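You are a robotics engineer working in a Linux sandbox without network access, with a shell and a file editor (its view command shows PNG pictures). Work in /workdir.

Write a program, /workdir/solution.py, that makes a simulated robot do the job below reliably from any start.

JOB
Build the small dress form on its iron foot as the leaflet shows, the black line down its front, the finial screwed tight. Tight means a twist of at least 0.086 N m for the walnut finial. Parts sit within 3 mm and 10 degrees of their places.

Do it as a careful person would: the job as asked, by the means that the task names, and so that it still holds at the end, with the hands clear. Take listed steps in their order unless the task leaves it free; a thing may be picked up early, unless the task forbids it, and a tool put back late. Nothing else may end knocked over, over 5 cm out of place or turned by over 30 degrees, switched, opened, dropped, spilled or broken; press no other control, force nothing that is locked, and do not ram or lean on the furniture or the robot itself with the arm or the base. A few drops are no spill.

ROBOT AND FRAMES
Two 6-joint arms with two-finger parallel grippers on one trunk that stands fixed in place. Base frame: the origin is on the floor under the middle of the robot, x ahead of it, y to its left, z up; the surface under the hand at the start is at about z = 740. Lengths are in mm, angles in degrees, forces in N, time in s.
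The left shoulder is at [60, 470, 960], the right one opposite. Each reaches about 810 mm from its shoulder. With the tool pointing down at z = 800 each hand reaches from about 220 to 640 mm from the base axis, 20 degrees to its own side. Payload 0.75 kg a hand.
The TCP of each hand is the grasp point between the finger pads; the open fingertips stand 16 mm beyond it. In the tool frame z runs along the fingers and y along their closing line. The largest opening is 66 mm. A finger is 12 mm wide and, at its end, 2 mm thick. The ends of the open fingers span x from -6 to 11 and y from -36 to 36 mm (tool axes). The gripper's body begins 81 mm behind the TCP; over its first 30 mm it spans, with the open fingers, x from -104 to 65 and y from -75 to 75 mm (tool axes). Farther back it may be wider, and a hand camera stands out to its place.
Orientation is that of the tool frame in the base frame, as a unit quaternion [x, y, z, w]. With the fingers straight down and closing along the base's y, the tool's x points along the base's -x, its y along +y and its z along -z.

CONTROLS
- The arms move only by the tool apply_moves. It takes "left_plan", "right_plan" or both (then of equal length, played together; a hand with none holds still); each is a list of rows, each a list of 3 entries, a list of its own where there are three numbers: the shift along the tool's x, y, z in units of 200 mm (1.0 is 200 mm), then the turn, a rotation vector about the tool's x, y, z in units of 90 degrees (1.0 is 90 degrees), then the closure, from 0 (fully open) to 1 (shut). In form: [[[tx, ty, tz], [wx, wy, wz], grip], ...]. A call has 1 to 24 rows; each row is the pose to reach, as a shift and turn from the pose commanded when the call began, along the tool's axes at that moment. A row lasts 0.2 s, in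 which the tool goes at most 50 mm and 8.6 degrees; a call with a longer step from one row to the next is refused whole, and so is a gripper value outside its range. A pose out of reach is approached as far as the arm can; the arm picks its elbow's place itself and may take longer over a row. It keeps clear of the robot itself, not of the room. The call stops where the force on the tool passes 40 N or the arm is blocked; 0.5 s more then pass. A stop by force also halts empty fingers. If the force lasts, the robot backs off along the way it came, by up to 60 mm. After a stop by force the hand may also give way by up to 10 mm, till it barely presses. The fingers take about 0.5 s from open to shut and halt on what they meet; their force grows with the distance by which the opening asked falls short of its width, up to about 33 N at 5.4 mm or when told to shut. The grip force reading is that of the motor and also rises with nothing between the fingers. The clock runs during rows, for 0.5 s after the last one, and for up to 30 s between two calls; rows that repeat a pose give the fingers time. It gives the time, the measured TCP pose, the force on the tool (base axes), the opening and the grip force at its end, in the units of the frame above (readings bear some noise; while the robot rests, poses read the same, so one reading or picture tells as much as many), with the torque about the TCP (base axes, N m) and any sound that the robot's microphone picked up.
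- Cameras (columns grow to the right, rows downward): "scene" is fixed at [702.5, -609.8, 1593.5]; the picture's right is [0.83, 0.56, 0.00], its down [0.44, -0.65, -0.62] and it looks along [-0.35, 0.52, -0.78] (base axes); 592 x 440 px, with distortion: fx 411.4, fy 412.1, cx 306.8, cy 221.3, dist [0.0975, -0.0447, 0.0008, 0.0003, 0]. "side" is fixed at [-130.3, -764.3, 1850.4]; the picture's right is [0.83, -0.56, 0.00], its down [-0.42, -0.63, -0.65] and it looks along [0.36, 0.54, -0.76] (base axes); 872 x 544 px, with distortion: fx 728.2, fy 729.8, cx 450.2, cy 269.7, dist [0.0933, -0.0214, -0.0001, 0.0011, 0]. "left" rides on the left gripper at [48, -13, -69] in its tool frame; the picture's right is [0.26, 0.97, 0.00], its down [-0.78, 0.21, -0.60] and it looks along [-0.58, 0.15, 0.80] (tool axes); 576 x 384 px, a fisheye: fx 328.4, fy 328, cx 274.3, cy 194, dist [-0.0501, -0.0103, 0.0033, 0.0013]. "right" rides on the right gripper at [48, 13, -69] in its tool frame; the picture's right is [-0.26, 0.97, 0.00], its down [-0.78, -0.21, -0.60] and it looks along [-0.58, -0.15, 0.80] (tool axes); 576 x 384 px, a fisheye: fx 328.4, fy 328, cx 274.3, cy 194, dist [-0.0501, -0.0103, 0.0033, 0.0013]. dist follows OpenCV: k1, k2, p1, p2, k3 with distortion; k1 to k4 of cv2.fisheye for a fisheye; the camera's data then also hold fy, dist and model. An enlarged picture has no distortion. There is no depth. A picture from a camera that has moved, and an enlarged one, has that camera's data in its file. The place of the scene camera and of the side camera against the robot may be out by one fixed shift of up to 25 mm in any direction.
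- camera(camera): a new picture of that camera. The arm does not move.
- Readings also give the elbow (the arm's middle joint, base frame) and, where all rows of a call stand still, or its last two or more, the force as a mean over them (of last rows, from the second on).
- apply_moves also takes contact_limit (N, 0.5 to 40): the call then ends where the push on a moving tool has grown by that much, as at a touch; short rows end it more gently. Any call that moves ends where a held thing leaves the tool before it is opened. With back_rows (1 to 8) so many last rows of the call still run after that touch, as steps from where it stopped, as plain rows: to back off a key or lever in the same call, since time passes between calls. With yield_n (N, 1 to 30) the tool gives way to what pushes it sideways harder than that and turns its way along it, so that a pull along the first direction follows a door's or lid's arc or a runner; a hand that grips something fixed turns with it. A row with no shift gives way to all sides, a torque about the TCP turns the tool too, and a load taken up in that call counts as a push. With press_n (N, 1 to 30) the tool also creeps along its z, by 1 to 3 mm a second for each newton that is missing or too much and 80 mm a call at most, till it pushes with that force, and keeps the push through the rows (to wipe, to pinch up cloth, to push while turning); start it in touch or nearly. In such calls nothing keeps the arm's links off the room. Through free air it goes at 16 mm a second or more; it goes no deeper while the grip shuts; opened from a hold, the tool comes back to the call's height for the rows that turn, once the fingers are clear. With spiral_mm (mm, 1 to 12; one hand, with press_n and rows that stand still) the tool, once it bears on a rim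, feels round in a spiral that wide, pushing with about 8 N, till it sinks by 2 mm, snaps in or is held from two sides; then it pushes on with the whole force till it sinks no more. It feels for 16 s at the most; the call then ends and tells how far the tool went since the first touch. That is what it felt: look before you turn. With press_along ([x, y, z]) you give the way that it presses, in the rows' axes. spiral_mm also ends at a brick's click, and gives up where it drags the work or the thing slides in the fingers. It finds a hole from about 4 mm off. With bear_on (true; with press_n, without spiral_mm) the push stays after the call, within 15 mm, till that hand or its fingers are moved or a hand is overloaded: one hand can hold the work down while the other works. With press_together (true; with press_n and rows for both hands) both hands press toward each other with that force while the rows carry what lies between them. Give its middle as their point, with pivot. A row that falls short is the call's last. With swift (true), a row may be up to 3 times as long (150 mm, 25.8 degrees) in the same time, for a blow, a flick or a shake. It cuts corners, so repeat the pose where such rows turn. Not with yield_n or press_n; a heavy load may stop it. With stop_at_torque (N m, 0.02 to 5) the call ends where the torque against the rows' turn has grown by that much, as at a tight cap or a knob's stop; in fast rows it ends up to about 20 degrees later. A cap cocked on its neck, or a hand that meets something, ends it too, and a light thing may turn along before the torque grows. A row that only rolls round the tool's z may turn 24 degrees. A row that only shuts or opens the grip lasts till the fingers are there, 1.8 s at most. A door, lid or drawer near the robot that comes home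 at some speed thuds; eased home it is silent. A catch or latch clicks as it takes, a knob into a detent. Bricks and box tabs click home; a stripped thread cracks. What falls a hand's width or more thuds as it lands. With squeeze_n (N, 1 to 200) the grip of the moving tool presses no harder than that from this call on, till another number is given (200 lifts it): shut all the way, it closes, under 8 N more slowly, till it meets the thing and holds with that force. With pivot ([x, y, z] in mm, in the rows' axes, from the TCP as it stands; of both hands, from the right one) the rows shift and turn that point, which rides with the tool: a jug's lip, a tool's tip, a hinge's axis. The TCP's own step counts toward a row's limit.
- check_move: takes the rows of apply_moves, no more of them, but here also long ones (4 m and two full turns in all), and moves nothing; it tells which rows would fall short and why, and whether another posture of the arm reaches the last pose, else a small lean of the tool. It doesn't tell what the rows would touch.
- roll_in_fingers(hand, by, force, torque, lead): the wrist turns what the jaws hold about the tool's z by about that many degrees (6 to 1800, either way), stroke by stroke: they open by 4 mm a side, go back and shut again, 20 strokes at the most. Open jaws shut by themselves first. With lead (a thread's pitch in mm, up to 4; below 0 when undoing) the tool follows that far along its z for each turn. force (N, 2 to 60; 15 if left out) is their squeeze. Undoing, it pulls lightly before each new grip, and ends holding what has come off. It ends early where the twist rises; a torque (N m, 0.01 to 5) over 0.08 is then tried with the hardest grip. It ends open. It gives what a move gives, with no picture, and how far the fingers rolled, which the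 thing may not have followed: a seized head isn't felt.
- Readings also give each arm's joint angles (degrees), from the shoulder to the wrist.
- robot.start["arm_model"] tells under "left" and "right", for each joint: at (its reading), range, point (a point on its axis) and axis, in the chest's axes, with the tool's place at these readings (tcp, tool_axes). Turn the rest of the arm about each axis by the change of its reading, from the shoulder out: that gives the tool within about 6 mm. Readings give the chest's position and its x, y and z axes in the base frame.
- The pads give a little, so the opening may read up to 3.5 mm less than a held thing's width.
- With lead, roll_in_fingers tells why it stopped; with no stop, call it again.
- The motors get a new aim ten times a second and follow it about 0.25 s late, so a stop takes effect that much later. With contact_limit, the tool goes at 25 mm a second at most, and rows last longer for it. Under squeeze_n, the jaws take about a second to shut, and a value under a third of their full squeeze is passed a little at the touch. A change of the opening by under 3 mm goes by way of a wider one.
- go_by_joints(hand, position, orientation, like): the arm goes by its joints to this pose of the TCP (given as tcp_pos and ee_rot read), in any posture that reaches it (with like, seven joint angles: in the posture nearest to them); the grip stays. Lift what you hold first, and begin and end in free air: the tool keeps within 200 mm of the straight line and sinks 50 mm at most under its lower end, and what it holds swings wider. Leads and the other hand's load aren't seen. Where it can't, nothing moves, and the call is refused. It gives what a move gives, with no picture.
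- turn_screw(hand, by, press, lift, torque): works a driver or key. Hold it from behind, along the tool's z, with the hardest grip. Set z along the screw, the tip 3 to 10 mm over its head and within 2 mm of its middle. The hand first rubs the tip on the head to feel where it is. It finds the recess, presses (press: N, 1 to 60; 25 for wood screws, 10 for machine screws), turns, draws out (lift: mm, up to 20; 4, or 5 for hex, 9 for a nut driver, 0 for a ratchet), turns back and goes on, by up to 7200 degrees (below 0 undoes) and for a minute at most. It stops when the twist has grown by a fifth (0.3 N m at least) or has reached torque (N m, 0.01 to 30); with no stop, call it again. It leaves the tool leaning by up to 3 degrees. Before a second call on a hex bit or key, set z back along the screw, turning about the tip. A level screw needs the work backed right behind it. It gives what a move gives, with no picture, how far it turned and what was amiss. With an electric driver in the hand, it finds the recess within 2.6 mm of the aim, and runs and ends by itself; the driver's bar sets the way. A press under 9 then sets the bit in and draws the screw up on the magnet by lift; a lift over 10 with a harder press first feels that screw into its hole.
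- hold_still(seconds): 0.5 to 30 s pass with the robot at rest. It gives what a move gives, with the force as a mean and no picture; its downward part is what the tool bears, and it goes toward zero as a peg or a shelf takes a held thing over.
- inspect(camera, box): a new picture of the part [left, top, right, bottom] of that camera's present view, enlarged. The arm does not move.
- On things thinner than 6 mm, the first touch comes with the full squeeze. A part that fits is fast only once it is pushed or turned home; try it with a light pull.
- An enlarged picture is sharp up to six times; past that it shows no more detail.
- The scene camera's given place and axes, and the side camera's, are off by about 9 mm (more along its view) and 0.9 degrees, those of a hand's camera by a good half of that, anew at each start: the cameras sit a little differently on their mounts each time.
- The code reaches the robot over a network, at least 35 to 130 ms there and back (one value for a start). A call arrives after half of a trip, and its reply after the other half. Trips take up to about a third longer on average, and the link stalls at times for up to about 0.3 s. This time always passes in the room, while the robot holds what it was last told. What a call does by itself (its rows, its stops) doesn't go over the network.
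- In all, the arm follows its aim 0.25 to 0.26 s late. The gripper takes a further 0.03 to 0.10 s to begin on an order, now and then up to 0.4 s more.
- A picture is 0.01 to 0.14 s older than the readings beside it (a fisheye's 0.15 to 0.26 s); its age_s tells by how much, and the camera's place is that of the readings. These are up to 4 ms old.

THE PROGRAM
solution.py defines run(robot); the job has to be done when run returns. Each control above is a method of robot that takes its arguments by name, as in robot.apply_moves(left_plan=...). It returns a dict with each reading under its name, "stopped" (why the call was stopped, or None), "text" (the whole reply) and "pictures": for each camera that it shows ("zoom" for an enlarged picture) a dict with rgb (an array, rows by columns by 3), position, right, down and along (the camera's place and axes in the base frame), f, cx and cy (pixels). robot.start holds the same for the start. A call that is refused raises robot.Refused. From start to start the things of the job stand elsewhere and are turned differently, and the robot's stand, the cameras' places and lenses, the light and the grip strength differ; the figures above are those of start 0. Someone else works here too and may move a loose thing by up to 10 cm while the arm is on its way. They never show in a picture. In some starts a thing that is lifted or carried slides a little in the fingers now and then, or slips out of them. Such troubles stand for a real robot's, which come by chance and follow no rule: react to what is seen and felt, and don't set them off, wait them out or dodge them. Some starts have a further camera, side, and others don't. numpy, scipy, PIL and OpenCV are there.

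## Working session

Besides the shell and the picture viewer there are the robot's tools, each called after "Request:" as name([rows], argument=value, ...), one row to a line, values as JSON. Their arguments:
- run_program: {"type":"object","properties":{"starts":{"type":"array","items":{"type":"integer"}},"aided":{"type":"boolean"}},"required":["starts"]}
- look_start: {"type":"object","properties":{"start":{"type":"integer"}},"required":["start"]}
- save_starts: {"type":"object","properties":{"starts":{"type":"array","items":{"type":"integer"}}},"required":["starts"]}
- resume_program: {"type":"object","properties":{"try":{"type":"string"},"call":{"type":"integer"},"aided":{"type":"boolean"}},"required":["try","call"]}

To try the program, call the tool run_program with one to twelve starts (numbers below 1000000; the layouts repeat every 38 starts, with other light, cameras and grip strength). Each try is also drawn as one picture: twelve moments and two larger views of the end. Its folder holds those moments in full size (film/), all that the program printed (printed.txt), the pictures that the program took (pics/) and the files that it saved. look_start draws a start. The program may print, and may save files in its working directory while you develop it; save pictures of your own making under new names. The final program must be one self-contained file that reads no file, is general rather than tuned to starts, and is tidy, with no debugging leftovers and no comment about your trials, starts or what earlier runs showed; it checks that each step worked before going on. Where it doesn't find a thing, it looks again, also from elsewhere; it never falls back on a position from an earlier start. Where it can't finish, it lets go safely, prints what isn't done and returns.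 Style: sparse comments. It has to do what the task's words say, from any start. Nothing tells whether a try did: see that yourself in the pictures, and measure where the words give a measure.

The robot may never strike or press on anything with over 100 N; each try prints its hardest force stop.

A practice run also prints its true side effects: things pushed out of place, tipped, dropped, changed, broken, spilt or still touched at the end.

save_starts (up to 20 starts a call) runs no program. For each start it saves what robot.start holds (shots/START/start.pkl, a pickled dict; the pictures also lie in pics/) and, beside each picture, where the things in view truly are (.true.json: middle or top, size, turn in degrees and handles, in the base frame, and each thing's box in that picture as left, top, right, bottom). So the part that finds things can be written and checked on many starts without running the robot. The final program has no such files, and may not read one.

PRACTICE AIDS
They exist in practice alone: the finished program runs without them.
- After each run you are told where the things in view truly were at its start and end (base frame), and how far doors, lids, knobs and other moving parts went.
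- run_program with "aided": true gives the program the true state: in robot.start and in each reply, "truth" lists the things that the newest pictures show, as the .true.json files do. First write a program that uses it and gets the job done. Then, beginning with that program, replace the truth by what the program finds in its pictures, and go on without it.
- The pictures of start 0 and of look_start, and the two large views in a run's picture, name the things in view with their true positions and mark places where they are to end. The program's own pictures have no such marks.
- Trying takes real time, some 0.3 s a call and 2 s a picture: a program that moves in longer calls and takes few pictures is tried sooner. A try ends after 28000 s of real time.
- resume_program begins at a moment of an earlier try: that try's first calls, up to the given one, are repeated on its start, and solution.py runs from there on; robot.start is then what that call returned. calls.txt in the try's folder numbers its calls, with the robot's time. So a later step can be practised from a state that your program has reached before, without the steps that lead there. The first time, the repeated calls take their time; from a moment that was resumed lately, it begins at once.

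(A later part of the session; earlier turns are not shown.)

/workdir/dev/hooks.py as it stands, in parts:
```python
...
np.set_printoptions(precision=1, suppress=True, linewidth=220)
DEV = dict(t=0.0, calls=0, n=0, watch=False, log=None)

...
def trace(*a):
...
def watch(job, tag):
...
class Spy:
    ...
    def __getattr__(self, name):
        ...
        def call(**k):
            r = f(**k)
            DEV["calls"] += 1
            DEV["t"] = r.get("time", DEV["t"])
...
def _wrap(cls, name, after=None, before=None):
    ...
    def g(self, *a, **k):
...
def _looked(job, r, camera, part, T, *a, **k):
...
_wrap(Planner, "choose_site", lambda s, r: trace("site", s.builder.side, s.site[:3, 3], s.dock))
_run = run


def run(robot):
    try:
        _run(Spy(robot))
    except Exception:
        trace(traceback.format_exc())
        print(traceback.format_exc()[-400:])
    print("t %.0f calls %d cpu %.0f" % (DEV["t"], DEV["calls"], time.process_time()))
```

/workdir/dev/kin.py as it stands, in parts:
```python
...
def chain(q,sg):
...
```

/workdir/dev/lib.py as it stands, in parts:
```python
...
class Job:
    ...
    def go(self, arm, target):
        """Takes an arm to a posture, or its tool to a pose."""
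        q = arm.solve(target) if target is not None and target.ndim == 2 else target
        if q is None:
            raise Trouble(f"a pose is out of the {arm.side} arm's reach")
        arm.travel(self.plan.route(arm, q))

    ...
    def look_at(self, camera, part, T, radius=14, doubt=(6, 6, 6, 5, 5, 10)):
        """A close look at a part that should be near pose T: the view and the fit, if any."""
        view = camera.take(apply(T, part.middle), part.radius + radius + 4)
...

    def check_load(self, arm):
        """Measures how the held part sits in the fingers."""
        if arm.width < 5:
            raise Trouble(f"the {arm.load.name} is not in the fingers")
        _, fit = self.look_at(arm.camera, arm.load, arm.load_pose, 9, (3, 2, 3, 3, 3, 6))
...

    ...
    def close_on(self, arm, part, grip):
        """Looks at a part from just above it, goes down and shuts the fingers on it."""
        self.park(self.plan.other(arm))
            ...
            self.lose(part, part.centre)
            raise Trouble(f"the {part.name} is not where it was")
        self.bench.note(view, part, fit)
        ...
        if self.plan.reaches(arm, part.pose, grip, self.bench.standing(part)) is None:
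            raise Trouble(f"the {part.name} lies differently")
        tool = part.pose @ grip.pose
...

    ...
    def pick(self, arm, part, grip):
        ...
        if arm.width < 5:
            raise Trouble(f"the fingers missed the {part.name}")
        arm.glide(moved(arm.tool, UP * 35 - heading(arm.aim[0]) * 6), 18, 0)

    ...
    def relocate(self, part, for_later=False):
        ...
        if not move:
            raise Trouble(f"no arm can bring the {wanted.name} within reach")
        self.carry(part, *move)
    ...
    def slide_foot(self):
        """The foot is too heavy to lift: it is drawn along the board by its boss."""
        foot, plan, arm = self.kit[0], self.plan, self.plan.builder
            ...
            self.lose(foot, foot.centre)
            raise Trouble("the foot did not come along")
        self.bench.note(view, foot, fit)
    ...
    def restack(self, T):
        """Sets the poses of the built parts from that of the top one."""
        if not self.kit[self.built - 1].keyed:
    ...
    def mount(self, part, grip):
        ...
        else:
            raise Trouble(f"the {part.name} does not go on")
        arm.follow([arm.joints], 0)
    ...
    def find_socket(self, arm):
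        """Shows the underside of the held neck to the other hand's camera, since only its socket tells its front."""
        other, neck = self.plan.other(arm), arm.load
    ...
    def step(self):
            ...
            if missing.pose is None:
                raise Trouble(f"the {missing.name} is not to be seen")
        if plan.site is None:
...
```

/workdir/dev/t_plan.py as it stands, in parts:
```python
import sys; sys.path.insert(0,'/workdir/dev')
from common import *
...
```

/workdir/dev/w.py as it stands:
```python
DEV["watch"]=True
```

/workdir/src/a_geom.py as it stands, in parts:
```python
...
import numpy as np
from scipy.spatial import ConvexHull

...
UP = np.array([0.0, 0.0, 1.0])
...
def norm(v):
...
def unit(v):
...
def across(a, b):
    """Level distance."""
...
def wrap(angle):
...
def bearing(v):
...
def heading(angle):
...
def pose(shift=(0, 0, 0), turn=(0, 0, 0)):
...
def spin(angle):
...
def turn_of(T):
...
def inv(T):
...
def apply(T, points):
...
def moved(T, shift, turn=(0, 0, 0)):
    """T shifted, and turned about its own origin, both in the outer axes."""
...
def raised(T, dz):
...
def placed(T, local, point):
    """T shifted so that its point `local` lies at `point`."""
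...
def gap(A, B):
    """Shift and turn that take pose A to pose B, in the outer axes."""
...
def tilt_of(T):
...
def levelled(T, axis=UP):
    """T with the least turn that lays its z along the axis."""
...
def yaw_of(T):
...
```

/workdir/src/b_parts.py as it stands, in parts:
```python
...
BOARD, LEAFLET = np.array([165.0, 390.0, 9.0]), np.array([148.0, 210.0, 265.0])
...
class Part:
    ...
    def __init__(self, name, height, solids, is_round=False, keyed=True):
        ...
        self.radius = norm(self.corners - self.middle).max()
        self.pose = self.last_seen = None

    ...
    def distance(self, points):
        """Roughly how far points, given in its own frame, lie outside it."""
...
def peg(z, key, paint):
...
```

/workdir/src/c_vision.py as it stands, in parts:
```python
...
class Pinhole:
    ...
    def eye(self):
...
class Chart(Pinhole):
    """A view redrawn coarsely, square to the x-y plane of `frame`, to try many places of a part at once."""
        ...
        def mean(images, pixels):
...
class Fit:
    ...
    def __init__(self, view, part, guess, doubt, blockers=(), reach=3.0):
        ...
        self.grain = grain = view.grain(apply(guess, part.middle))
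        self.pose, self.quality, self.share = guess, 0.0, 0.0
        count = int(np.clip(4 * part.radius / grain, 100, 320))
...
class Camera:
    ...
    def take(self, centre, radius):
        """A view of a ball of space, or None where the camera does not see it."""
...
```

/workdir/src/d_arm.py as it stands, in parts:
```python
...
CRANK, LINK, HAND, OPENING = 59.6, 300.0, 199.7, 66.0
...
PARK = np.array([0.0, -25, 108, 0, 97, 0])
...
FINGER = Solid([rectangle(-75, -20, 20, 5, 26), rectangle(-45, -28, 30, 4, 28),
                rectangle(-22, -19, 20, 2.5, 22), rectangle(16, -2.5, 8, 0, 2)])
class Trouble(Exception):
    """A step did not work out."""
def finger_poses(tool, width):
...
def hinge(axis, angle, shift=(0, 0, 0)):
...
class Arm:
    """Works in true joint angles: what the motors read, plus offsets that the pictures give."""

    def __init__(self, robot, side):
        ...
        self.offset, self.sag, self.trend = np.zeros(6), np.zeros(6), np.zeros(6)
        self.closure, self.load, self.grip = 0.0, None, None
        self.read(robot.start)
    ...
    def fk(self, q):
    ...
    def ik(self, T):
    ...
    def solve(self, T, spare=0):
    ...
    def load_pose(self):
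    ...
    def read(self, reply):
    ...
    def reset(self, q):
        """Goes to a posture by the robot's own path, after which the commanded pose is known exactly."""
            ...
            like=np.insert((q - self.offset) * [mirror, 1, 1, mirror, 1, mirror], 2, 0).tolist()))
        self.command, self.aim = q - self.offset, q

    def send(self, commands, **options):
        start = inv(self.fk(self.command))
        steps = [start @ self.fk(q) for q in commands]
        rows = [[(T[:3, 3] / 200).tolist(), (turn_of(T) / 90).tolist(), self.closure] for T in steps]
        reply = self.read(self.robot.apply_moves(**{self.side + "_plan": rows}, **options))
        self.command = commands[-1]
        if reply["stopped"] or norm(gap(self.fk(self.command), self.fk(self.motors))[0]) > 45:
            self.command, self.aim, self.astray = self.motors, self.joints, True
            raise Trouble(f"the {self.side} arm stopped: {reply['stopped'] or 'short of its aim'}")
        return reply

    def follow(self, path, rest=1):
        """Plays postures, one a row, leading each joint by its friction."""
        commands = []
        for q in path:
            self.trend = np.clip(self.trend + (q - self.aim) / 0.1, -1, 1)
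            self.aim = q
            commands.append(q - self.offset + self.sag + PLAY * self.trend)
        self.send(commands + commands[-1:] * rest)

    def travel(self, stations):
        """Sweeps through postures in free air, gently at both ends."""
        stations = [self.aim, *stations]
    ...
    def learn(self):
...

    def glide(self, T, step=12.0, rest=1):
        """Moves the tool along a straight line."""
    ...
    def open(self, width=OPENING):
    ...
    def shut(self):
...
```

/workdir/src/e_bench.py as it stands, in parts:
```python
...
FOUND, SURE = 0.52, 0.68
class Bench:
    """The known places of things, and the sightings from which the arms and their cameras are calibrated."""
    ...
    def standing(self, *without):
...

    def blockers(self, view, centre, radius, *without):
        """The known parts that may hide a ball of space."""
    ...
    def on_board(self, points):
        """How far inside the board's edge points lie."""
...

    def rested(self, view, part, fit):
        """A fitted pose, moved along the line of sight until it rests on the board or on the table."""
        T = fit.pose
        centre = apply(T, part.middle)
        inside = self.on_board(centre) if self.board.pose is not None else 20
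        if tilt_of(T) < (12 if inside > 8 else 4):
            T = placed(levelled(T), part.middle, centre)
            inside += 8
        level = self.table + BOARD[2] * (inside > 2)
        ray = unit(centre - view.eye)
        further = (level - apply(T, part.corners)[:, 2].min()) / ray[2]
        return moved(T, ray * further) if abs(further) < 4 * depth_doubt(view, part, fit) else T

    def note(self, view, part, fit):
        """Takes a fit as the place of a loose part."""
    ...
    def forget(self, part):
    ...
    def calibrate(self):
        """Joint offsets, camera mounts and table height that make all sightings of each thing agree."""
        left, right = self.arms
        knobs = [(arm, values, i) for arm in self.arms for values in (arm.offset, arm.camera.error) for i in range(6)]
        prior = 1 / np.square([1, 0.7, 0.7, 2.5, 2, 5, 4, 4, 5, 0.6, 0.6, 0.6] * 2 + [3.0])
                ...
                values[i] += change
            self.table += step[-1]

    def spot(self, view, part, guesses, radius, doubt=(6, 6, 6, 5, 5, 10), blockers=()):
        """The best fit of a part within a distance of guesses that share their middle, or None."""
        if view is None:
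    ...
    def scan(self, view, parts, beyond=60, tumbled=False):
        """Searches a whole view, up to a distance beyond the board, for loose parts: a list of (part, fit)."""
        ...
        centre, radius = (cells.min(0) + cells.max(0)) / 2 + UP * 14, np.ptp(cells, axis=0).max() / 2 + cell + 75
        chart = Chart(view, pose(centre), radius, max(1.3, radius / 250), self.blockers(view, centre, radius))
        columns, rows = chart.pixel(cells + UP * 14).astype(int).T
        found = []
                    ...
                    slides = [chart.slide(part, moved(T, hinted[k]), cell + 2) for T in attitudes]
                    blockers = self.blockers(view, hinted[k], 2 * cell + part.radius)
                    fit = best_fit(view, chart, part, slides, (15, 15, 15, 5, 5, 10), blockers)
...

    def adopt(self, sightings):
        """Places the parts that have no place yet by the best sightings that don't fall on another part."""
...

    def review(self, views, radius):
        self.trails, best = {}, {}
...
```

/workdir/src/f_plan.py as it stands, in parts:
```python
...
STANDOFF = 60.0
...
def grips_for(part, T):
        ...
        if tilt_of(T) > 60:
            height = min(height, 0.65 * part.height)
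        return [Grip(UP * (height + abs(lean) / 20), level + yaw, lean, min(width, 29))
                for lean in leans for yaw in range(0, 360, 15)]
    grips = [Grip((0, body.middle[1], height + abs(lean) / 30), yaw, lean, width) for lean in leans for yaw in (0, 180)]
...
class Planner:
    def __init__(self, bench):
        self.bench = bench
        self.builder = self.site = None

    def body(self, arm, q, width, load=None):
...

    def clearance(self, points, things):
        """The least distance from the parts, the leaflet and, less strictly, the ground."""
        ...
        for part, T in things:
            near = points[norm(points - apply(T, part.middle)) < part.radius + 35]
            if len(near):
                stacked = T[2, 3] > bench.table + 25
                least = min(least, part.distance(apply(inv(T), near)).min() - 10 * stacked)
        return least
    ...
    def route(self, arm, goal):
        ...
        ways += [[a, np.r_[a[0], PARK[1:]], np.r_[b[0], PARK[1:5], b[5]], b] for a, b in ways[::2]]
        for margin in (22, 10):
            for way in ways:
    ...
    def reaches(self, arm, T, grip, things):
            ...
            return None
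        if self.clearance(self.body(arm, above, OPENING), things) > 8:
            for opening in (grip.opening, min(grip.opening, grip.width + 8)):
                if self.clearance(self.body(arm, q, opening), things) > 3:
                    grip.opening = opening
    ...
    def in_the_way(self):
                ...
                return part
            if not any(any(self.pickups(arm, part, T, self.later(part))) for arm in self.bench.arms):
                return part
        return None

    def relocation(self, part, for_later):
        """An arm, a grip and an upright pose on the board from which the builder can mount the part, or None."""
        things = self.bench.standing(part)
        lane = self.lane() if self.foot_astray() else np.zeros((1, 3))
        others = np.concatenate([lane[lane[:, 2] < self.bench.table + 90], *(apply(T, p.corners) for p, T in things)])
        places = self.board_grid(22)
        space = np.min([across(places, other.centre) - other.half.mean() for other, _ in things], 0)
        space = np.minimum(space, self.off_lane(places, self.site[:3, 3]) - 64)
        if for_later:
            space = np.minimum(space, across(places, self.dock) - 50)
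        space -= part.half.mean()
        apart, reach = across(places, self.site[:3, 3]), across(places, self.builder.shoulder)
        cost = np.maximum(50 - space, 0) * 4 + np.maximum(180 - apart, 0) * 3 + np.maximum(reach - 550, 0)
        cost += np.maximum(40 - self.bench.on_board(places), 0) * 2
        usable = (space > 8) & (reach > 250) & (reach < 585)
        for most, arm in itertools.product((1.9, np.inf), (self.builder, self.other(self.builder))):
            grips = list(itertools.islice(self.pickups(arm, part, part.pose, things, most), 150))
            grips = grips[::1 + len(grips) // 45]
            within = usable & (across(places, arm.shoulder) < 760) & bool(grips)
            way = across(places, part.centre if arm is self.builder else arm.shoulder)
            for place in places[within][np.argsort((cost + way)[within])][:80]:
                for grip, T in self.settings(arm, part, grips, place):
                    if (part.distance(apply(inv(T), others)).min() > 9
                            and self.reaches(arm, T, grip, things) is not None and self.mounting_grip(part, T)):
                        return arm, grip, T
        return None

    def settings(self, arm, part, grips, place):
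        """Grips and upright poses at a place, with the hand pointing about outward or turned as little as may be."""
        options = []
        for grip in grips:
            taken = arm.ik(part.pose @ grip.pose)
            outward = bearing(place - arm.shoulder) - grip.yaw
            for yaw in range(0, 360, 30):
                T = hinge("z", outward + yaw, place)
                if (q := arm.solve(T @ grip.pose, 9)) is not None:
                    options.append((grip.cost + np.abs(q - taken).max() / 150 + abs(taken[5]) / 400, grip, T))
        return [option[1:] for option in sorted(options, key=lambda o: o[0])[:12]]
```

```bash
cd /workdir; python3 - <<'E'
def sub(f,*pairs):
    s=open(f).read()
    for a,b in pairs:
        assert s.count(a)==1,(f,a,s.count(a)); s=s.replace(a,b)
    open(f,'w').write(s)
def cut(f,a,b,new):
    s=open(f).read(); i=s.index(a); j=s.index(b,i) if b else len(s); open(f,'w').write(s[:i]+new+s[j:])
import inspect
open('dev/ed.py','w').write('''def sub(f,*pairs):
    s=open(f).read()
    for a,b in pairs:
        assert s.count(a)==1,(f,a,s.count(a)); s=s.replace(a,b)
    open(f,'w').write(s)
def cut(f,a,b,new):
    s=open(f).read(); i=s.index(a); j=s.index(b,i) if b else len(s); open(f,'w').write(s[:i]+new+s[j:])
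''')
sub('src/a_geom.py',("from scipy.spatial import ConvexHull","from scipy.optimize import linear_sum_assignment\nfrom scipy.spatial import ConvexHull"))
sub('src/b_parts.py',("self.pose = self.last_seen = None","self.pose = self.last_seen = self.missed_at = None"))
# ---- arm
sub('src/d_arm.py',("self.closure, self.load, self.grip = 0.0, None, None","self.closure, self.load, self.grip, self.astray = 0.0, None, None, False"),
("self.command, self.aim = q - self.offset, q\n","self.command, self.aim, self.astray = q - self.offset, q, False\n"))
cut('src/d_arm.py',"    def send(","    def follow(",'''    def send(self, commands, **options):
        """Plays motor commands, one a row, or more where the step is too long for one."""
        path = []
        for a, b in zip([self.command, *commands], commands):
            shift, turn = gap(self.fk(a), self.fk(b))
            most = 8.2 if np.abs(a - b)[:5].max() > 1e-6 else 23
            path += list(np.linspace(a, b, int(max(norm(shift) / 47, norm(turn) / most)) + 2)[1:])
        for first in range(0, len(path), 24):
            start = inv(self.fk(self.command))
            steps = [start @ self.fk(q) for q in path[first:first + 24]]
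            rows = [[(T[:3, 3] / 200).tolist(), (turn_of(T) / 90).tolist(), self.closure] for T in steps]
            reply = self.read(self.robot.apply_moves(**{self.side + "_plan": rows}, **options))
            self.command = path[first + len(rows) - 1]
            if reply["stopped"] or norm(gap(self.fk(self.command), self.fk(self.motors))[0]) > 45:
                self.lose_track()
                raise Trouble(f"the {self.side} arm stopped: {reply['stopped'] or 'short of its aim'}")
        return reply

    def lose_track(self):
        self.command, self.aim, self.astray = self.motors + self.sag, self.joints, True

''')
sub('src/d_arm.py',('''    def glide(''','''    def relax(self):
        """From the next row on, no joint strains against its friction, so that none slips by itself."""
        self.aim, self.trend = self.joints, np.zeros(6)

    def glide('''))
# ---- bench
cut('src/e_bench.py',"    def rested(","    def note(",'''    def rested(self, view, part, fit):
        """A fitted pose, moved along the line of sight until it rests on the board or on the table."""
        T = fit.pose
        centre = apply(T, part.middle)
        inside = self.on_board(centre) if self.board.pose is not None else 20
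        if tilt_of(T) < (12 if inside > 8 else 4):
            T = placed(levelled(T), part.middle, centre)
            inside += 8
        level = self.table + BOARD[2] * (inside > 2)
        ray = unit(centre - view.eye)
        fit.afloat = (level - apply(T, part.corners)[:, 2].min()) / ray[2]
        return moved(T, ray * fit.afloat) if abs(fit.afloat) < 4 * depth_doubt(view, part, fit) else fit.pose

''')
cut('src/e_bench.py',"    def adopt(","    def review(",'''    def adopt(self, sightings, slack=3):
        """Gives the parts that have no place yet those free places that, taken together, suit them best."""
        scores, spots, poses = np.zeros((len(self.kit), len(sightings))), [], {}
        for view, part, fit in sightings:
            T = self.rested(view, part, fit)
            centre = apply(T, part.middle)
            score = fit.quality / (1 + (fit.afloat / (depth_doubt(view, part, fit) + slack) / 3) ** 4)
            taken = any(other.distance(apply(inv(U), [[*centre[:2], other.centre[2]]]))[0] < 5
                        for other, U in self.standing(self.kit[0]) if abs(other.centre[2] - centre[2]) < 40)
            refuted = part.missed_at is not None and across(part.missed_at, centre) < 12
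            if part.pose is None and score > FOUND - 0.04 and not taken and not refuted:
                spots.append(centre)
                key = self.kit.index(part), int(np.argmax(across(np.array(spots), centre) < 20 + slack))
                score += 0.3 * (part.radius > 33)
                if score > scores[key]:
                    scores[key], poses[key] = score, T
        for key in zip(*linear_sum_assignment(scores, maximize=True)):
            if key in poses:
                self.kit[key[0]].pose = poses[key]

    def gather(self, views, wanted, slack):
        sightings = []
        for view in views:
            hits = self.scan(view, wanted)
            sightings += [(view, *hit) for hit in hits]
            self.adopt([(view, part, fit) for part, fit in hits if part.radius > 33 and fit.quality > 0.75], slack)
            wanted = [part for part in wanted if part.pose is None]
        self.adopt(sightings, slack)

    def digest(self, views):
        """Finds the kit and the board in overlapping views from both hands, and calibrates on them."""
        self.gather(views, [part for part in self.kit if part.radius > 33], 15)
        self.review(views, 55)
        self.find_board(views)
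        self.gather(views, self.missing(), 3)
        self.review(views, 8)

''')
sub('src/e_bench.py',("    def blockers(self",'''    def missing(self):
        return [part for part in self.kit if part.pose is None]

    def blockers(self'''),
('''        chart = Chart(view, pose(centre), radius, max(1.3, radius / 250), self.blockers(view, centre, radius))
''','''        sheet = [] if self.leaflet.pose is None else [(self.leaflet.solids[0], self.leaflet.pose, 5.0)]
        chart = Chart(view, pose(centre), radius, max(1.3, radius / 250), sheet + self.blockers(view, centre, radius))
'''),("blockers = self.blockers(view, hinted[k],","blockers = sheet + self.blockers(view, hinted[k],"),
('''            self.table += step[-1]
''','''            self.table += step[-1]
        for arm in self.arms:
            arm.aim = arm.joints
'''),("        left, right = self.arms\n",""))
sub('src/c_vision.py',("self.pose, self.quality, self.share = guess, 0.0, 0.0","self.pose, self.quality, self.share, self.afloat = guess, 0.0, 0.0, 0.0"))
# ---- planner
sub('src/f_plan.py',('''            height = min(height, 0.65 * part.height)
        return [Grip(UP * (height + abs(lean) / 20), level + yaw, lean, min(width, 29))
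''','''            height = min(height, 0.6 * part.height)
            leans += tuple(side * lean for lean in range(66, 136, 12) for side in (1, -1))
        return [Grip(UP * (height + abs(lean) / 20 * (abs(lean) < 60)), level + yaw, lean, min(width, 29))
'''),("self.builder = self.site = None\n","self.builder = self.site = self.dock = None\n        self.berth = 30\n"),
("def clearance(self, points, things):","def clearance(self, points, things, berth=8):"),
("< part.radius + 35]","< part.radius + 40]"),("- 10 * stacked)","- berth * stacked)"),
("self.body(arm, above, OPENING), things) > 8","self.body(arm, above, OPENING), things, self.berth) > 8"),
("self.body(arm, q, opening), things) > 3","self.body(arm, q, opening), things, self.berth) > 3"),
("for margin in (22, 10):","for margin in (22, 10, 2):"),
('''            if not any(any(self.pickups(arm, part, T, self.later(part))) for arm in self.bench.arms):
                return part
        return None
''','''            if not self.within_reach(part, self.later(part)) and self.within_reach(part, self.bench.standing(part)):
                return part
        return None

    def within_reach(self, part, things):
        return any(any(self.pickups(arm, part, part.pose, things)) for arm in self.bench.arms)
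'''))
cut('src/f_plan.py',"    def relocation(",None,'''    def relocation(self, part, for_later):
        """An arm, a grip and a pose on the board from which the builder can mount the part, or None.
        A part on its side may first have to be laid so that the builder can stand it up."""
        things = self.bench.standing(part)
        lying = tilt_of(part.pose) > 60
        for most, upright in [(1.9, True), (np.inf, True)] + [(np.inf, False)] * lying:
            for arm in (self.builder, self.other(self.builder)):
                grips = (grip for grip in self.pickups(arm, part, part.pose, things, most)
                         if abs(grip.lean) < 60 or not upright)
                grips = list(itertools.islice(grips, 150))
                for grip, T in self.settings(arm, part, grips[::1 + len(grips) // 45], part.pose, for_later, upright):
                    if (self.mounting_grip(part, T) if upright else
                            any(abs(g.lean) < 50 for g in self.pickups(self.builder, part, T, things))):
                        return arm, grip, T
        return None

    def settings(self, arm, part, grips, start, for_later=False, upright=True):
        """Grips and free poses on the board in which an arm can set down a part taken at `start`, the best first."""
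        things = self.bench.standing(part)
        lane = self.lane() if self.foot_astray() else np.zeros((1, 3))
        others = np.concatenate([lane[lane[:, 2] < self.bench.table + 90], *(apply(T, p.corners) for p, T in things)])
        places = self.board_grid(22)
        space = np.min([across(places, other.centre) - other.half.mean() for other, _ in things], 0)
        space = np.minimum(space, self.off_lane(places, self.site[:3, 3]) - 64)
        if for_later:
            space = np.minimum(space, across(places, self.dock) - 50)
        space -= part.half.mean()
        apart, reach = across(places, self.site[:3, 3]), across(places, self.builder.shoulder)
        cost = np.maximum(50 - space, 0) * 4 + np.maximum(180 - apart, 0) * 3 + np.maximum(reach - 550, 0)
        cost += np.maximum((40 if upright else 80) - self.bench.on_board(places), 0) * 2
        cost += across(places, start[:3, 3] if arm is self.builder else arm.shoulder)
        usable = (space > 8) & (reach > 250) & (reach < 578) & (across(places, arm.shoulder) < 740) & bool(grips)
        attitude = spin(0) if upright else spin(-bearing(start[:3, 2])) @ placed(start, part.middle, (0, 0, 0))
        attitude = raised(attitude, -apply(attitude, part.corners)[:, 2].min())
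        for place in places[usable][np.argsort(cost[usable])][:80]:
            options = []
            for grip in grips:
                taken = arm.ik(start @ grip.pose)
                outward = bearing(place - arm.shoulder) - grip.yaw * upright
                for yaw in range(0, 360, 30):
                    T = hinge("z", outward + yaw, place) @ attitude
                    if (q := arm.solve(T @ grip.pose, 9)) is not None:
                        options.append((grip.cost + np.abs(q - taken).max() / 150 + abs(taken[5]) / 400, grip, T))
            for _, grip, T in sorted(options, key=lambda o: o[0])[:12]:
                if part.distance(apply(inv(T), others)).min() > 9 and self.reaches(arm, T, grip, things) is not None:
                    yield grip, T
''')
E
cat > src/g_job.py <<'E'


# ---------------------------------------------------------------- the job

class Job:
    def __init__(self, robot):
        self.robot = robot
        self.arms = [Arm(robot, "left"), Arm(robot, "right")]
        self.fixed = [Camera(robot, name) for name in ("scene", "side") if name in robot.start["pictures"]]
        self.bench = Bench(self.arms)
        self.plan = Planner(self.bench)
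        self.kit = self.bench.kit
        self.built, self.measured, self.centred = 1, False, False

    def go(self, arm, target):
        """Takes an arm to a posture, or its tool to a pose."""
        q = arm.solve(target) if target is not None and target.ndim == 2 else target
        if q is None:
            raise Trouble(f"a pose is out of the {arm.side} arm's reach")
        arm.travel(self.plan.route(arm, q))

    def park(self, arm):
        if np.abs(arm.aim - PARK)[:3].max() > 10:
            self.go(arm, np.r_[PARK[:5], arm.aim[5].clip(-60, 60)])

    # ------------------------------------------------------------ looking

    def survey(self):
        bench = self.bench
        for arm in self.arms:
            arm.reset(PARK)
        fits = []
        for camera in self.fixed:
            fits = fits or [fit for _, fit in bench.scan(camera.take((450, 0, bench.table), 650), self.kit[:1])]
        middle, views = max(fits, key=lambda fit: fit.quality).pose[1, 3] if fits else 0, []
        for arm, side in zip(self.arms, (1, -1)):
            for x, y, roll in ((380, 330, -40), (530, 300, 20), (510, 60, 80), (390, 80, 140)):
                point = np.array([x, middle + side * y, bench.table])
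                q = self.plan.gaze(arm, point, 390, -side * roll)
                if q is not None:
                    arm.travel([q])
                    views.append(arm.camera.take(point, 235))
            arm.travel([np.r_[PARK[:5], arm.aim[5].clip(-60, 60)]])
        bench.digest(views)
        bench.find_leaflet(self.fixed)
        self.hunt(bench.missing())

    def hunt(self, parts, near=None):
        """Looks until those parts are found: round the given point, then from every camera all over the board."""
        bench = self.bench
        spots = list(apply(bench.board.pose, [(x, y, 0) for y in (-360, -120, 120, 360) for x in (-110, 110)]))
        looks = [(camera, spot) for camera in (*self.fixed, None) for spot in spots]
        if near is not None:
            looks.sort(key=lambda look: norm(look[1] - near) + 200 * (look[0] is None))
            looks = [(camera, near) for camera in (None, *self.fixed)] + looks
        for camera, spot in looks:
            if all(part.pose is not None for part in parts):
                return
            view = camera.take(spot, 175) if camera else self.hover_view(spot)
            if view:
                hits = bench.scan(view, bench.missing(), 250)
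                if near is not None and all(fit.quality < SURE for _, fit in hits):
                    hits += bench.scan(view, parts, 250, tumbled=True)
                bench.adopt([(view, *hit) for hit in hits], 3 if near is None else 8)
        for part in parts:
            part.missed_at = None

    def hover_view(self, point):
        arm = min(self.arms, key=lambda a: norm(a.shoulder - point))
        self.park(self.plan.other(arm))
        q = self.plan.gaze(arm, point, 330, aside=30)
        if q is None:
            return None
        arm.closure = 0.0
        self.go(arm, q)
        return arm.camera.take(point, 180)

    def look_at(self, camera, part, T, radius=14, doubt=(6, 6, 6, 5, 5, 10), blockers=()):
        """A close look at a part that should be near pose T: the view and the fit, if any."""
        view = camera.take(apply(T, part.middle), part.radius + radius + 4)
        yaws = range(0, 360, 15) if part.keyed and part.round else (0, 12, -12, 180) if part.keyed else (0,)
        return view, self.bench.spot(view, part, [T @ spin(yaw) for yaw in yaws], radius, doubt, blockers)

    def check_load(self, arm):
        """Measures how the held part sits in the fingers."""
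        if arm.width < 5:
            raise Trouble(f"the {arm.load.name} is not in the fingers")
        fit = (self.look_at(arm.camera, arm.load, arm.load_pose, 9, (3, 2, 3, 3, 3, 6))[1]
               or self.look_at(arm.camera, arm.load, arm.load_pose, 22, (8, 8, 12, 10, 10, 10))[1])
        if fit:
            arm.grip = inv(fit.pose) @ arm.tool
        return fit

    # ------------------------------------------------------------ handling

    def close_on(self, arm, part, grip):
        """Looks at a part from just above it, goes down and shuts the fingers on it."""
        self.park(self.plan.other(arm))
        arm.closure = 0.0
        self.go(arm, backed(part.pose @ grip.pose, STANDOFF))
        planned = part.pose
        view, fit = self.look_at(arm.camera, part, planned)
        if not fit:
            part.missed_at = part.centre
            self.lose(part, part.centre)
            raise Trouble(f"the {part.name} is not where it was")
        self.bench.note(view, part, fit)
        if part.round:
            grip.pose = spin(-turn_of(inv(planned) @ part.pose)[2]) @ grip.pose
        tool = part.pose @ grip.pose
        if (norm(gap(planned, part.pose)[0]) > 8 or norm(gap(arm.tool, tool)[1]) > 8) \
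                and self.plan.reaches(arm, part.pose, grip, self.bench.standing(part)) is None:
            raise Trouble(f"the {part.name} lies differently")
        arm.closure = 1 - grip.opening / OPENING
        arm.glide(backed(tool, 26), 20)
        arm.learn()
        arm.glide(tool, 9)
        arm.learn()
        if norm(gap(arm.tool, tool)[0] * [1, 1, 1.5]) > 2:
            arm.glide(tool)
        arm.shut()
        arm.aim = arm.joints

    def lose(self, part, near):
        self.bench.forget(part)
        part.last_seen = np.r_[near[:2], self.bench.table]

    def pick(self, arm, part, grip):
        self.close_on(arm, part, grip)
        held = inv(arm.tool) @ part.pose
        arm.load, arm.grip = part, inv(placed(inv(grip.pose), grip.point, apply(held, grip.point) * [1, 0, 1]))
        self.lose(part, part.centre)
        if arm.width < 5:
            raise Trouble(f"the fingers missed the {part.name}")
        arm.glide(moved(arm.tool, UP * 35 - heading(arm.aim[0]) * 6), 18, 0)

    def put(self, arm, T):
        self.go(arm, moved(T @ arm.grip, UP * 30 - heading(arm.ik(T @ arm.grip)[0]) * 5))
        planned = arm.grip
        self.check_load(arm)
        if arm.solve(raised(T, 8) @ arm.grip) is None:
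            arm.grip = planned
        arm.glide(raised(T, 8) @ arm.grip)
        arm.learn()
        arm.glide(raised(T, -1.5) @ arm.grip, 5)
        self.release(arm, T)

    def release(self, arm, T, clear=STANDOFF):
        part, arm.load = arm.load, None
        part.pose = T
        arm.open(arm.width + 14)
        arm.aim = arm.joints
        arm.glide(backed(arm.tool, clear), 15)
        arm.learn()

    def relocate(self, part, for_later=False):
        """Brings a part to where the builder can take it, or else makes room for that."""
        plan, wanted = self.plan, part
        move = plan.relocation(part, for_later) or for_later and plan.relocation(part, False)
        if not move:
            spot, size = (plan.dock, 50) if plan.within_reach(part, self.bench.standing(part)) else (part.centre, 70)
            loose = [p for p in self.kit[self.built:] if p is not part and p.pose is not None]
            for other in sorted(loose, key=lambda p: across(p.centre, spot)):
                if not move and across(other.centre, spot) < size + other.half.mean():
                    part, move = other, plan.relocation(other, True)
        if not move:
            plan.berth = max(plan.berth - 13, 4)
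            raise Trouble(f"no arm can bring the {wanted.name} within reach")
        self.carry(part, *move)

    def carry(self, part, arm, grip, T):
        planned = grip.pose
        self.pick(arm, part, grip)
        self.put(arm, T @ planned @ inv(grip.pose))

    def slide_foot(self):
        """The foot is too heavy to lift: it is drawn along the board by its boss."""
        foot, plan, arm = self.kit[0], self.plan, self.plan.builder
        grip = plan.hauling_grip()
        self.close_on(arm, foot, grip)
        path = plan.haul(grip)
        self.lose(foot, (foot.centre + plan.site[:3, 3]) / 2)
        arm.follow(path)
        arm.follow([arm.joints])
        arm.load = foot
        self.release(arm, plan.site)
        arm.open()
        view, fit = self.look_at(arm.camera, foot, foot.pose, 25)
        if not fit:
            self.lose(foot, foot.last_seen)
            raise Trouble("the foot did not come along")
        self.bench.note(view, foot, fit)

    # ------------------------------------------------------------ joining

    @property
    def top(self):
        return self.kit[self.built - 1]

    def seat(self):
        return raised(self.top.pose, self.top.height)

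    def restack(self, T):
        """Sets the poses of the built parts from that of the top one."""
        upright = levelled(T) if self.top.keyed else self.plan.site
        T = placed(upright, UP * self.top.top, apply(T, UP * self.top.top))
        for k in reversed(range(self.built)):
            self.kit[k].pose = self.plan.site = T
            T = raised(T, -self.kit[k - 1].height)
        self.measured = True

    def see_top(self, roll=None):
        """The pose of the top part as the builder sees it, from where it is or from above with the wrist so rolled."""
        arm, top = self.plan.builder, self.top
        if roll is not None:
            arm.closure = 0.0
            point = top.pose[:3, 3] + UP * (top.top + 40)
            self.go(arm, hinge("z", bearing(point - arm.shoulder) - roll, point) @ hinge("y", 180))
        _, fit = self.look_at(arm.camera, top, top.pose, 14, (4, 4, 4, 2.5, 2.5, 6))
        if not fit or tilt_of(fit.pose) > 8:
            self.lose(top, top.centre)
            self.built = max(self.built - 1, 1)
            raise Trouble(f"the {top.name} is not in its place")
        return fit.pose

    def measure_stack(self):
        """The first time, two opposite looks also tell just where the camera sits beside the wrist's axis."""
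        arm = self.plan.builder
        self.park(self.plan.other(arm))
        if self.centred:
            return self.restack(self.see_top(arm.aim[5].clip(-90, 90)))
        roll = math.copysign(90, arm.aim[5])
        first, second = self.see_top(roll), self.see_top(-roll)
        half = (apply(first, UP * self.top.height) - apply(second, UP * self.top.height)) * [0.5, 0.5, 0]
        trace("centred", half, *gap(first, second))
        arm.camera.mount[:3, 3] += half @ arm.tool[:3, :3]
        self.centred = True
        self.restack(moved(second, half))

    def nudge(self, arm, T, height):
        """The turns of shoulder and wrist that bring the held part to a height over pose T. The other joints have
        too much friction for small moves."""
        here, steps = arm.load_pose, np.eye(6)[[1, 3, 4, 5]]
        rates = [np.concatenate(gap(here, arm.fk(arm.joints + step) @ inv(arm.grip)))[[0, 1, 2, 5]] for step in steps]
        miss = np.concatenate(gap(here, raised(T, height)))[[0, 1, 2, 5]] * [1, 1, 1, arm.load.name != "ring"]
        return np.linalg.solve(np.transpose(rates), miss).clip(-4, 4) @ steps

    def line_up(self, arm, T, entry):
        """Sets the wrist so that lowering the shoulder alone will bring the held part onto the peg."""
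        arm.relax()
        for _ in range(5):
            turns = self.nudge(arm, T, entry - 1) * WRIST
            trace("trim", turns[3:] * 3.8, *gap(T, arm.load_pose))
            if norm(turns[3:5]) < 0.12 and abs(turns[5]) < 1:
                return
            arm.follow([arm.aim + turns], 0)

    def lower(self, arm, T, height, steer=True):
        """Steering, the wrist keeps the part on the axis."""
        turns = self.nudge(arm, T, height)
        if steer:
            turns = turns * SHOULDER + self.nudge(arm, T, max(height, 0)) * WRIST
        else:
            turns = turns * SHOULDER
        goal = arm.aim + turns + (arm.joints - arm.aim) * SHOULDER
        arm.follow(np.linspace(arm.aim, goal, 4)[1:])
        trace("lower", height, *gap(T, arm.load_pose))

    def engage(self, arm):
        """Feels the held part onto the peg or stud, with so little force that a miss does no harm."""
        part, top = arm.load, self.top
        entry = 10 if part.name == "finial" else top.top - top.height
        turn = spin(0)
        if part.name in ("ring", "finial"):
            turn = spin(arm.ik(self.seat() @ arm.grip)[5] - arm.aim[5].clip(-90, 90))
        self.go(arm, raised(self.seat() @ turn, entry + 24) @ arm.grip)
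        for dx, dy in ((0, 0), (0, 0), (2, 0), (-2, 0), (0, 2), (0, -2)):
            aim = moved(self.seat() @ turn, (dx, dy, 0))
            arm.glide(raised(aim, entry + 12) @ arm.grip, 7)
            arm.learn()
            if not self.check_load(arm) or arm.solve(aim @ arm.grip) is None or tilt_of(arm.load_pose) > 20:
                raise Trouble(f"the {part.name} has shifted in the fingers")
            arm.glide(raised(aim, entry + 4) @ arm.grip, 4, 0)
            self.line_up(arm, aim, entry)
            watch(self, "hover")
            for depth in (4.5, 7):
                self.lower(arm, aim, entry - depth, steer=False)
                self.check_load(arm)
                trace("engaged?", *gap(aim, arm.load_pose))
                if tilt_of(arm.load_pose) > 5:
                    break
                if arm.load_pose[2, 3] - aim[2, 3] < entry - 2.5:
                    return aim
            watch(self, "missed")
            arm.glide(raised(arm.tool, 16))
            arm.learn()
        raise Trouble(f"the {part.name} does not go on")

    def mount(self, part, grip):
        arm = self.plan.builder
        self.pick(arm, part, grip)
        if part.name == "neck":
            self.find_socket(arm)
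        seat = self.engage(arm)
        if part.name == "finial":
            return self.screw(arm, seat)
        for height in (8, -1, -8) if part.name == "ring" else (-1, -8):
            self.lower(arm, seat, height)
        if arm.load_pose[2, 3] - seat[2, 3] > 2:
            self.lower(arm, seat, -16)
        watch(self, "pressed")
        arm.relax()
        arm.follow([arm.aim], 0)
        self.release(arm, seat, 42)
        arm.open()
        self.built += 1
        T = self.see_top()
        trace("SEATED", part.name, *gap(seat, T))
        self.restack(T)

    def find_socket(self, arm):
        """Shows the underside of the held neck to the other hand's camera, since only its socket tells its front."""
        other, neck = self.plan.other(arm), arm.load
        side = np.sign(arm.shoulder[1])
        self.go(arm, arm.solve(hinge("z", -side * 90, (330, side * 70, self.bench.table + 300)) @ hinge("y", 90)))
        T = arm.load_pose
        self.go(other, self.plan.gaze(other, T[:3, 3], 200, slant=60,
                                      azimuth=wrap(bearing(T[:3, 2]) - bearing(T[:3, 3] - other.shoulder))))
        view = other.camera.take(T[:3, 3], 40)
        fit = self.bench.spot(view, neck, [T @ spin(yaw) for yaw in range(0, 360, 10)], 15,
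                              blockers=[(FINGER, F, 1.0) for F in finger_poses(arm.tool, arm.width)])
        _looked(self, (view, fit), other.camera, neck, T)
        if fit:
            arm.grip = spin(-yaw_of(inv(T) @ fit.pose)) @ arm.grip
        self.park(other)

    def screw(self, arm, seat):
        checkpoint(self, "screw")
        for _ in range(6):
            reply = arm.read(self.robot.roll_in_fingers(hand=arm.side, by=720, force=15, torque=0.12, lead=1))
            trace(reply["text"], *gap(seat, arm.load_pose))
            watch(self, "rolled")
        self.built += 1
        arm.lose_track()
        self.release(arm, seat)

    def step(self):
        plan, foot, part = self.plan, self.kit[0], self.kit[self.built]
        for missing in self.bench.missing():
            if missing in (foot, part) or missing.last_seen is not None:
                self.hunt([missing], missing.last_seen)
            if missing.pose is None and missing in (foot, part):
                raise Trouble(f"the {missing.name} is not to be seen")
            missing.last_seen = None
        if plan.site is None:
            plan.choose_site()
        if self.built == 1 and (blocker := plan.in_the_way()):
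            self.relocate(blocker, for_later=True)
        elif plan.foot_astray():
            self.slide_foot()
        elif not self.measured:
            self.measure_stack()
        elif grip := plan.mounting_grip(part, part.pose):
            self.mount(part, grip)
        else:
            self.relocate(part)

    def free_hand(self, arm):
        """After a mishap: gets clear, and lays down what the fingers still hold."""
        arm.relax()
        if arm.astray or arm.closure > 0:
            if not arm.load:
                arm.open(arm.width + 14)
            if arm.solve(backed(arm.tool, 45)) is not None:
                arm.glide(backed(arm.tool, 45))
        if arm.astray:
            arm.reset(arm.joints)
        if arm.load and arm.width < 5:
            self.lose(arm.load, arm.tool[:3, 3])
            arm.load = None
        if arm.load:
            grip = Grip(arm.load.middle, bearing(arm.grip[:3, 1]) - 90, 0, arm.width)
            grip.pose = arm.grip
            settings = (self.plan.settings(arm, arm.load, [grip], arm.load_pose, upright=u) for u in (True, False))
            for _, T in itertools.chain(*settings):
                return self.put(arm, T)
            raise Trouble(f"there is no place for the {arm.load.name}")

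    def work(self):
        self.survey()
        setbacks, unsettled = 0, False
        for _ in range(MOST_STEPS):
            try:
                if unsettled:
                    for arm in self.arms:
                        self.free_hand(arm)
                unsettled = False
                if self.built == len(self.kit) or setbacks > MOST_SETBACKS:
                    return
                checkpoint(self, "step")
                self.step()
            except Trouble as trouble:
                trace("TROUBLE", trouble)
                setbacks, unsettled, self.measured = setbacks + 1, True, False


SHOULDER, WRIST = np.array([0, 1, 0, 0, 0, 0]), np.array([0, 0, 0, 1, 1, 1])
MOST_STEPS, MOST_SETBACKS = 60, 6


def run(robot):
    Job(robot).work()
E
python3 - <<'E'
import sys; sys.path.insert(0,'/workdir/dev')
from ed import *
sub('/workdir/dev/hooks.py',('''            r = f(**k)
''','''            if time.time() - DEV["t0"] > DEV["wall"] or DEV["t"] > DEV["sim"] or os.path.exists("/workdir/STOP"):
                raise Halt()
            r = f(**k)
'''),('watch=False, log=None)','watch=False, log=None, t0=time.time(), wall=1500, sim=1400, moves=[])\n\n\nclass Halt(BaseException):\n    pass'),
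('''        _run(Spy(robot))
    except Exception:''','''        pickle.dump(robot.start, open("start.pkl", "wb"))
        DEV.get("main", _run)(Spy(robot))
    except Halt:
        trace("HALT")
    except Exception:'''),
('''    print("t %.0f calls %d cpu %.0f" % (DEV["t"], DEV["calls"], time.process_time()))''','''    pickle.dump(DEV["moves"], open("moves.pkl", "wb"))
    trace("END cpu %.0f wall %.0f" % (time.process_time(), time.time() - DEV["t0"]))'''),
('''        print(traceback.format_exc()[-400:])
''',''),
('''_run = run
''','''_wrap(Arm, "send", lambda s, r, *a, **k: DEV["moves"].append(dict(c=DEV["calls"], side=s.side, command=s.command, motors=s.motors, aim=s.aim - s.offset, trend=s.trend, sag=s.sag, n=len(a[0]), load=s.load and s.load.name, force=r[s.side + "_wrist_force"], torque=r[s.side + "_wrist_torque"], who=[f.name for f in traceback.extract_stack()[-9:] if f.name not in ("g", "<lambda>")])))
_wrap(Job, "hunt", lambda s, r, parts, near=None: parts and trace("hunted", [(p.name, p.pose is not None and (p.pose[:3, 3], round(tilt_of(p.pose)))) for p in parts]))


class _Pickler(pickle.Pickler):
    def persistent_id(self, o):
        if isinstance(o, Spy):
            return "robot"
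        return o.__name__ if isinstance(o, type) and globals().get(o.__name__) is o else None


def checkpoint(job, tag):
    os.makedirs("state", exist_ok=True)
    cams = job.fixed + [a.camera for a in job.arms]
    for c in cams:
        c.lens = dict(c.lens, rgb=np.zeros(c.lens["rgb"].shape[:2] + (0,)))
    _Pickler(open("state/%04d_%s.pkl" % (DEV["calls"], tag), "wb")).dump(job)


def restore(path, robot):
    u = pickle.Unpickler(open(path, "rb"))
    u.persistent_load = lambda name: robot if name == "robot" else globals()[name]
    return u.load()


_run = run
'''))
E
python3 dev/build.py dev/hooks.py dev/w.py
(timeout 200 python3 dev/t_plan.py 0 1 2 3 4 5 6 7 8 9 > /tmp/a.txt 2>&1 &) ; timeout 200 python3 dev/t_plan.py 10 11 12 13 14 15 16 17 18 19 2>&1| cut -c1-230; sleep 5; cut -c1-230 /tmp/a.txt
```

```text
10 l 451,464 d209 ! hip:l0 ! fin:l0 foot12 col:l102P col:l-37 hem:r12 bel:l37 bus:l-12P sho:l22P | rows 508 t2.8
11 r 447,-274 d245 ! sho:r0 foot12 col:l0 pla:l12 hip:r37 bel:r-12 wai:l12 rib:r-12P bus:l12 nec:r-37 | rows 652 t2.6
12 r 383,-150 d190 ! hem:r0 ! nec:r0 foot15 col:l0 pla:l0 hip:r37 bel:r0 wai:l0 rib:r12 bus:l0 sho:r-30 rin:r-12 fin:r-22 | rows 784 t3.6
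13 r 431,-202 d129 ! hem:r0 ! sho:r0 foot12 col:r30 pla:l0 hip:l0 wai:l22 bus:r12 | rows 585 t2.2
14 l 433,232 d207 ! pla:l0 foot12 hem:r0 hip:l12P bel:r12 rib:l22 sho:r0 nec:r0 | rows 626 t2.2
15 l 369,143 d195 ! hip:l0 foot15 hem:r0 bel:r0 rib:r0 sho:r0 nec:r0 rin:l37 fin:l-12 | rows 676 t2.5
16 r 433,-216 d254 ! sho:r0 foot30 col:l12 pla:l22 hip:l22 wai:l-22 nec:r-12 rin:l12 | rows 700 t2.6
17 l 430,210 d230 ! hip:l0 foot21 col:l12 pla:l0 hem:r0 bel:r0 wai:l0 rib:r0 sho:r0 nec:r0 | rows 689 t2.2
18 l 430,209 d229 ! col:l0 ! pla:l0 foot24 hem:r0 bel:r12P wai:l-44 rib:r0 sho:r0 nec:r0 | rows 702 t2.3
19 r 383,-162 d202 foot18 col:l0 pla:l0 hip:l0 bel:r12 wai:l0 bus:l0 sho:r-12 rin:l37 fin:r12 | rows 737 t2.2
0 r 410,-193 d173 ! sho:r0 foot12 col:r12 pla:l12 hip:r37 wai:l0 rin:r-12 fin:r12 | rows 579 t2.6
1 r 434,-206 d94 foot12 pla:l0 hip:r12 wai:l0 rib:r-12 bus:l0 sho:r-30 | rows 629 t1.7
2 r 383,-151 d111 ! bel:r0 foot12 col:l0 pla:r22 hip:l0 wai:l0 rib:r0P bus:l0 rin:l30 | rows 657 t2.5
3 l 447,227 d150 ! pla:l0 ! bus:l0 foot12 hem:l22 bel:r12 rib:r12 sho:r12 nec:r12 fin:l-12 | rows 606 t2.3
4 l 436,234 d275 ! pla:l0 foot33 hem:r0 bel:r12P wai:l-12 rib:r0 sho:r0 nec:r0 | rows 692 t2.1
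5 r 431,-204 d215 ! hem:r0 ! nec:r0 foot18 col:l22 pla:r12 hip:l0 wai:r30 rib:r-12 bus:l0 sho:r-22P rin:l30 fin:r12 | rows 735 t2.9
6 r 389,-252 d161 ! bel:r0 foot12 pla:l22 hip:l0 wai:l0 bus:l37 rin:r-12 fin:r-12 | rows 623 t2.5
7 l 415,179 d145 ! fin:l0 foot12 pla:l12 hem:r0 bel:r0 rib:r0 sho:l22 nec:r0 rin:l44 | rows 673 t2.3
8 r 422,-193 d144 ! hem:r0 foot12 col:l30 pla:l0 hip:l12 bel:r0 wai:l0 bus:r22 sho:r-12 | rows 691 t2.2
9 l 410,173 d173 ! bus:l0 ! rin:l0 ! fin:l0 foot12 pla:l12 hem:r0 bel:r0 rib:r0 sho:l12 nec:r53 | rows 660 t2.7
```

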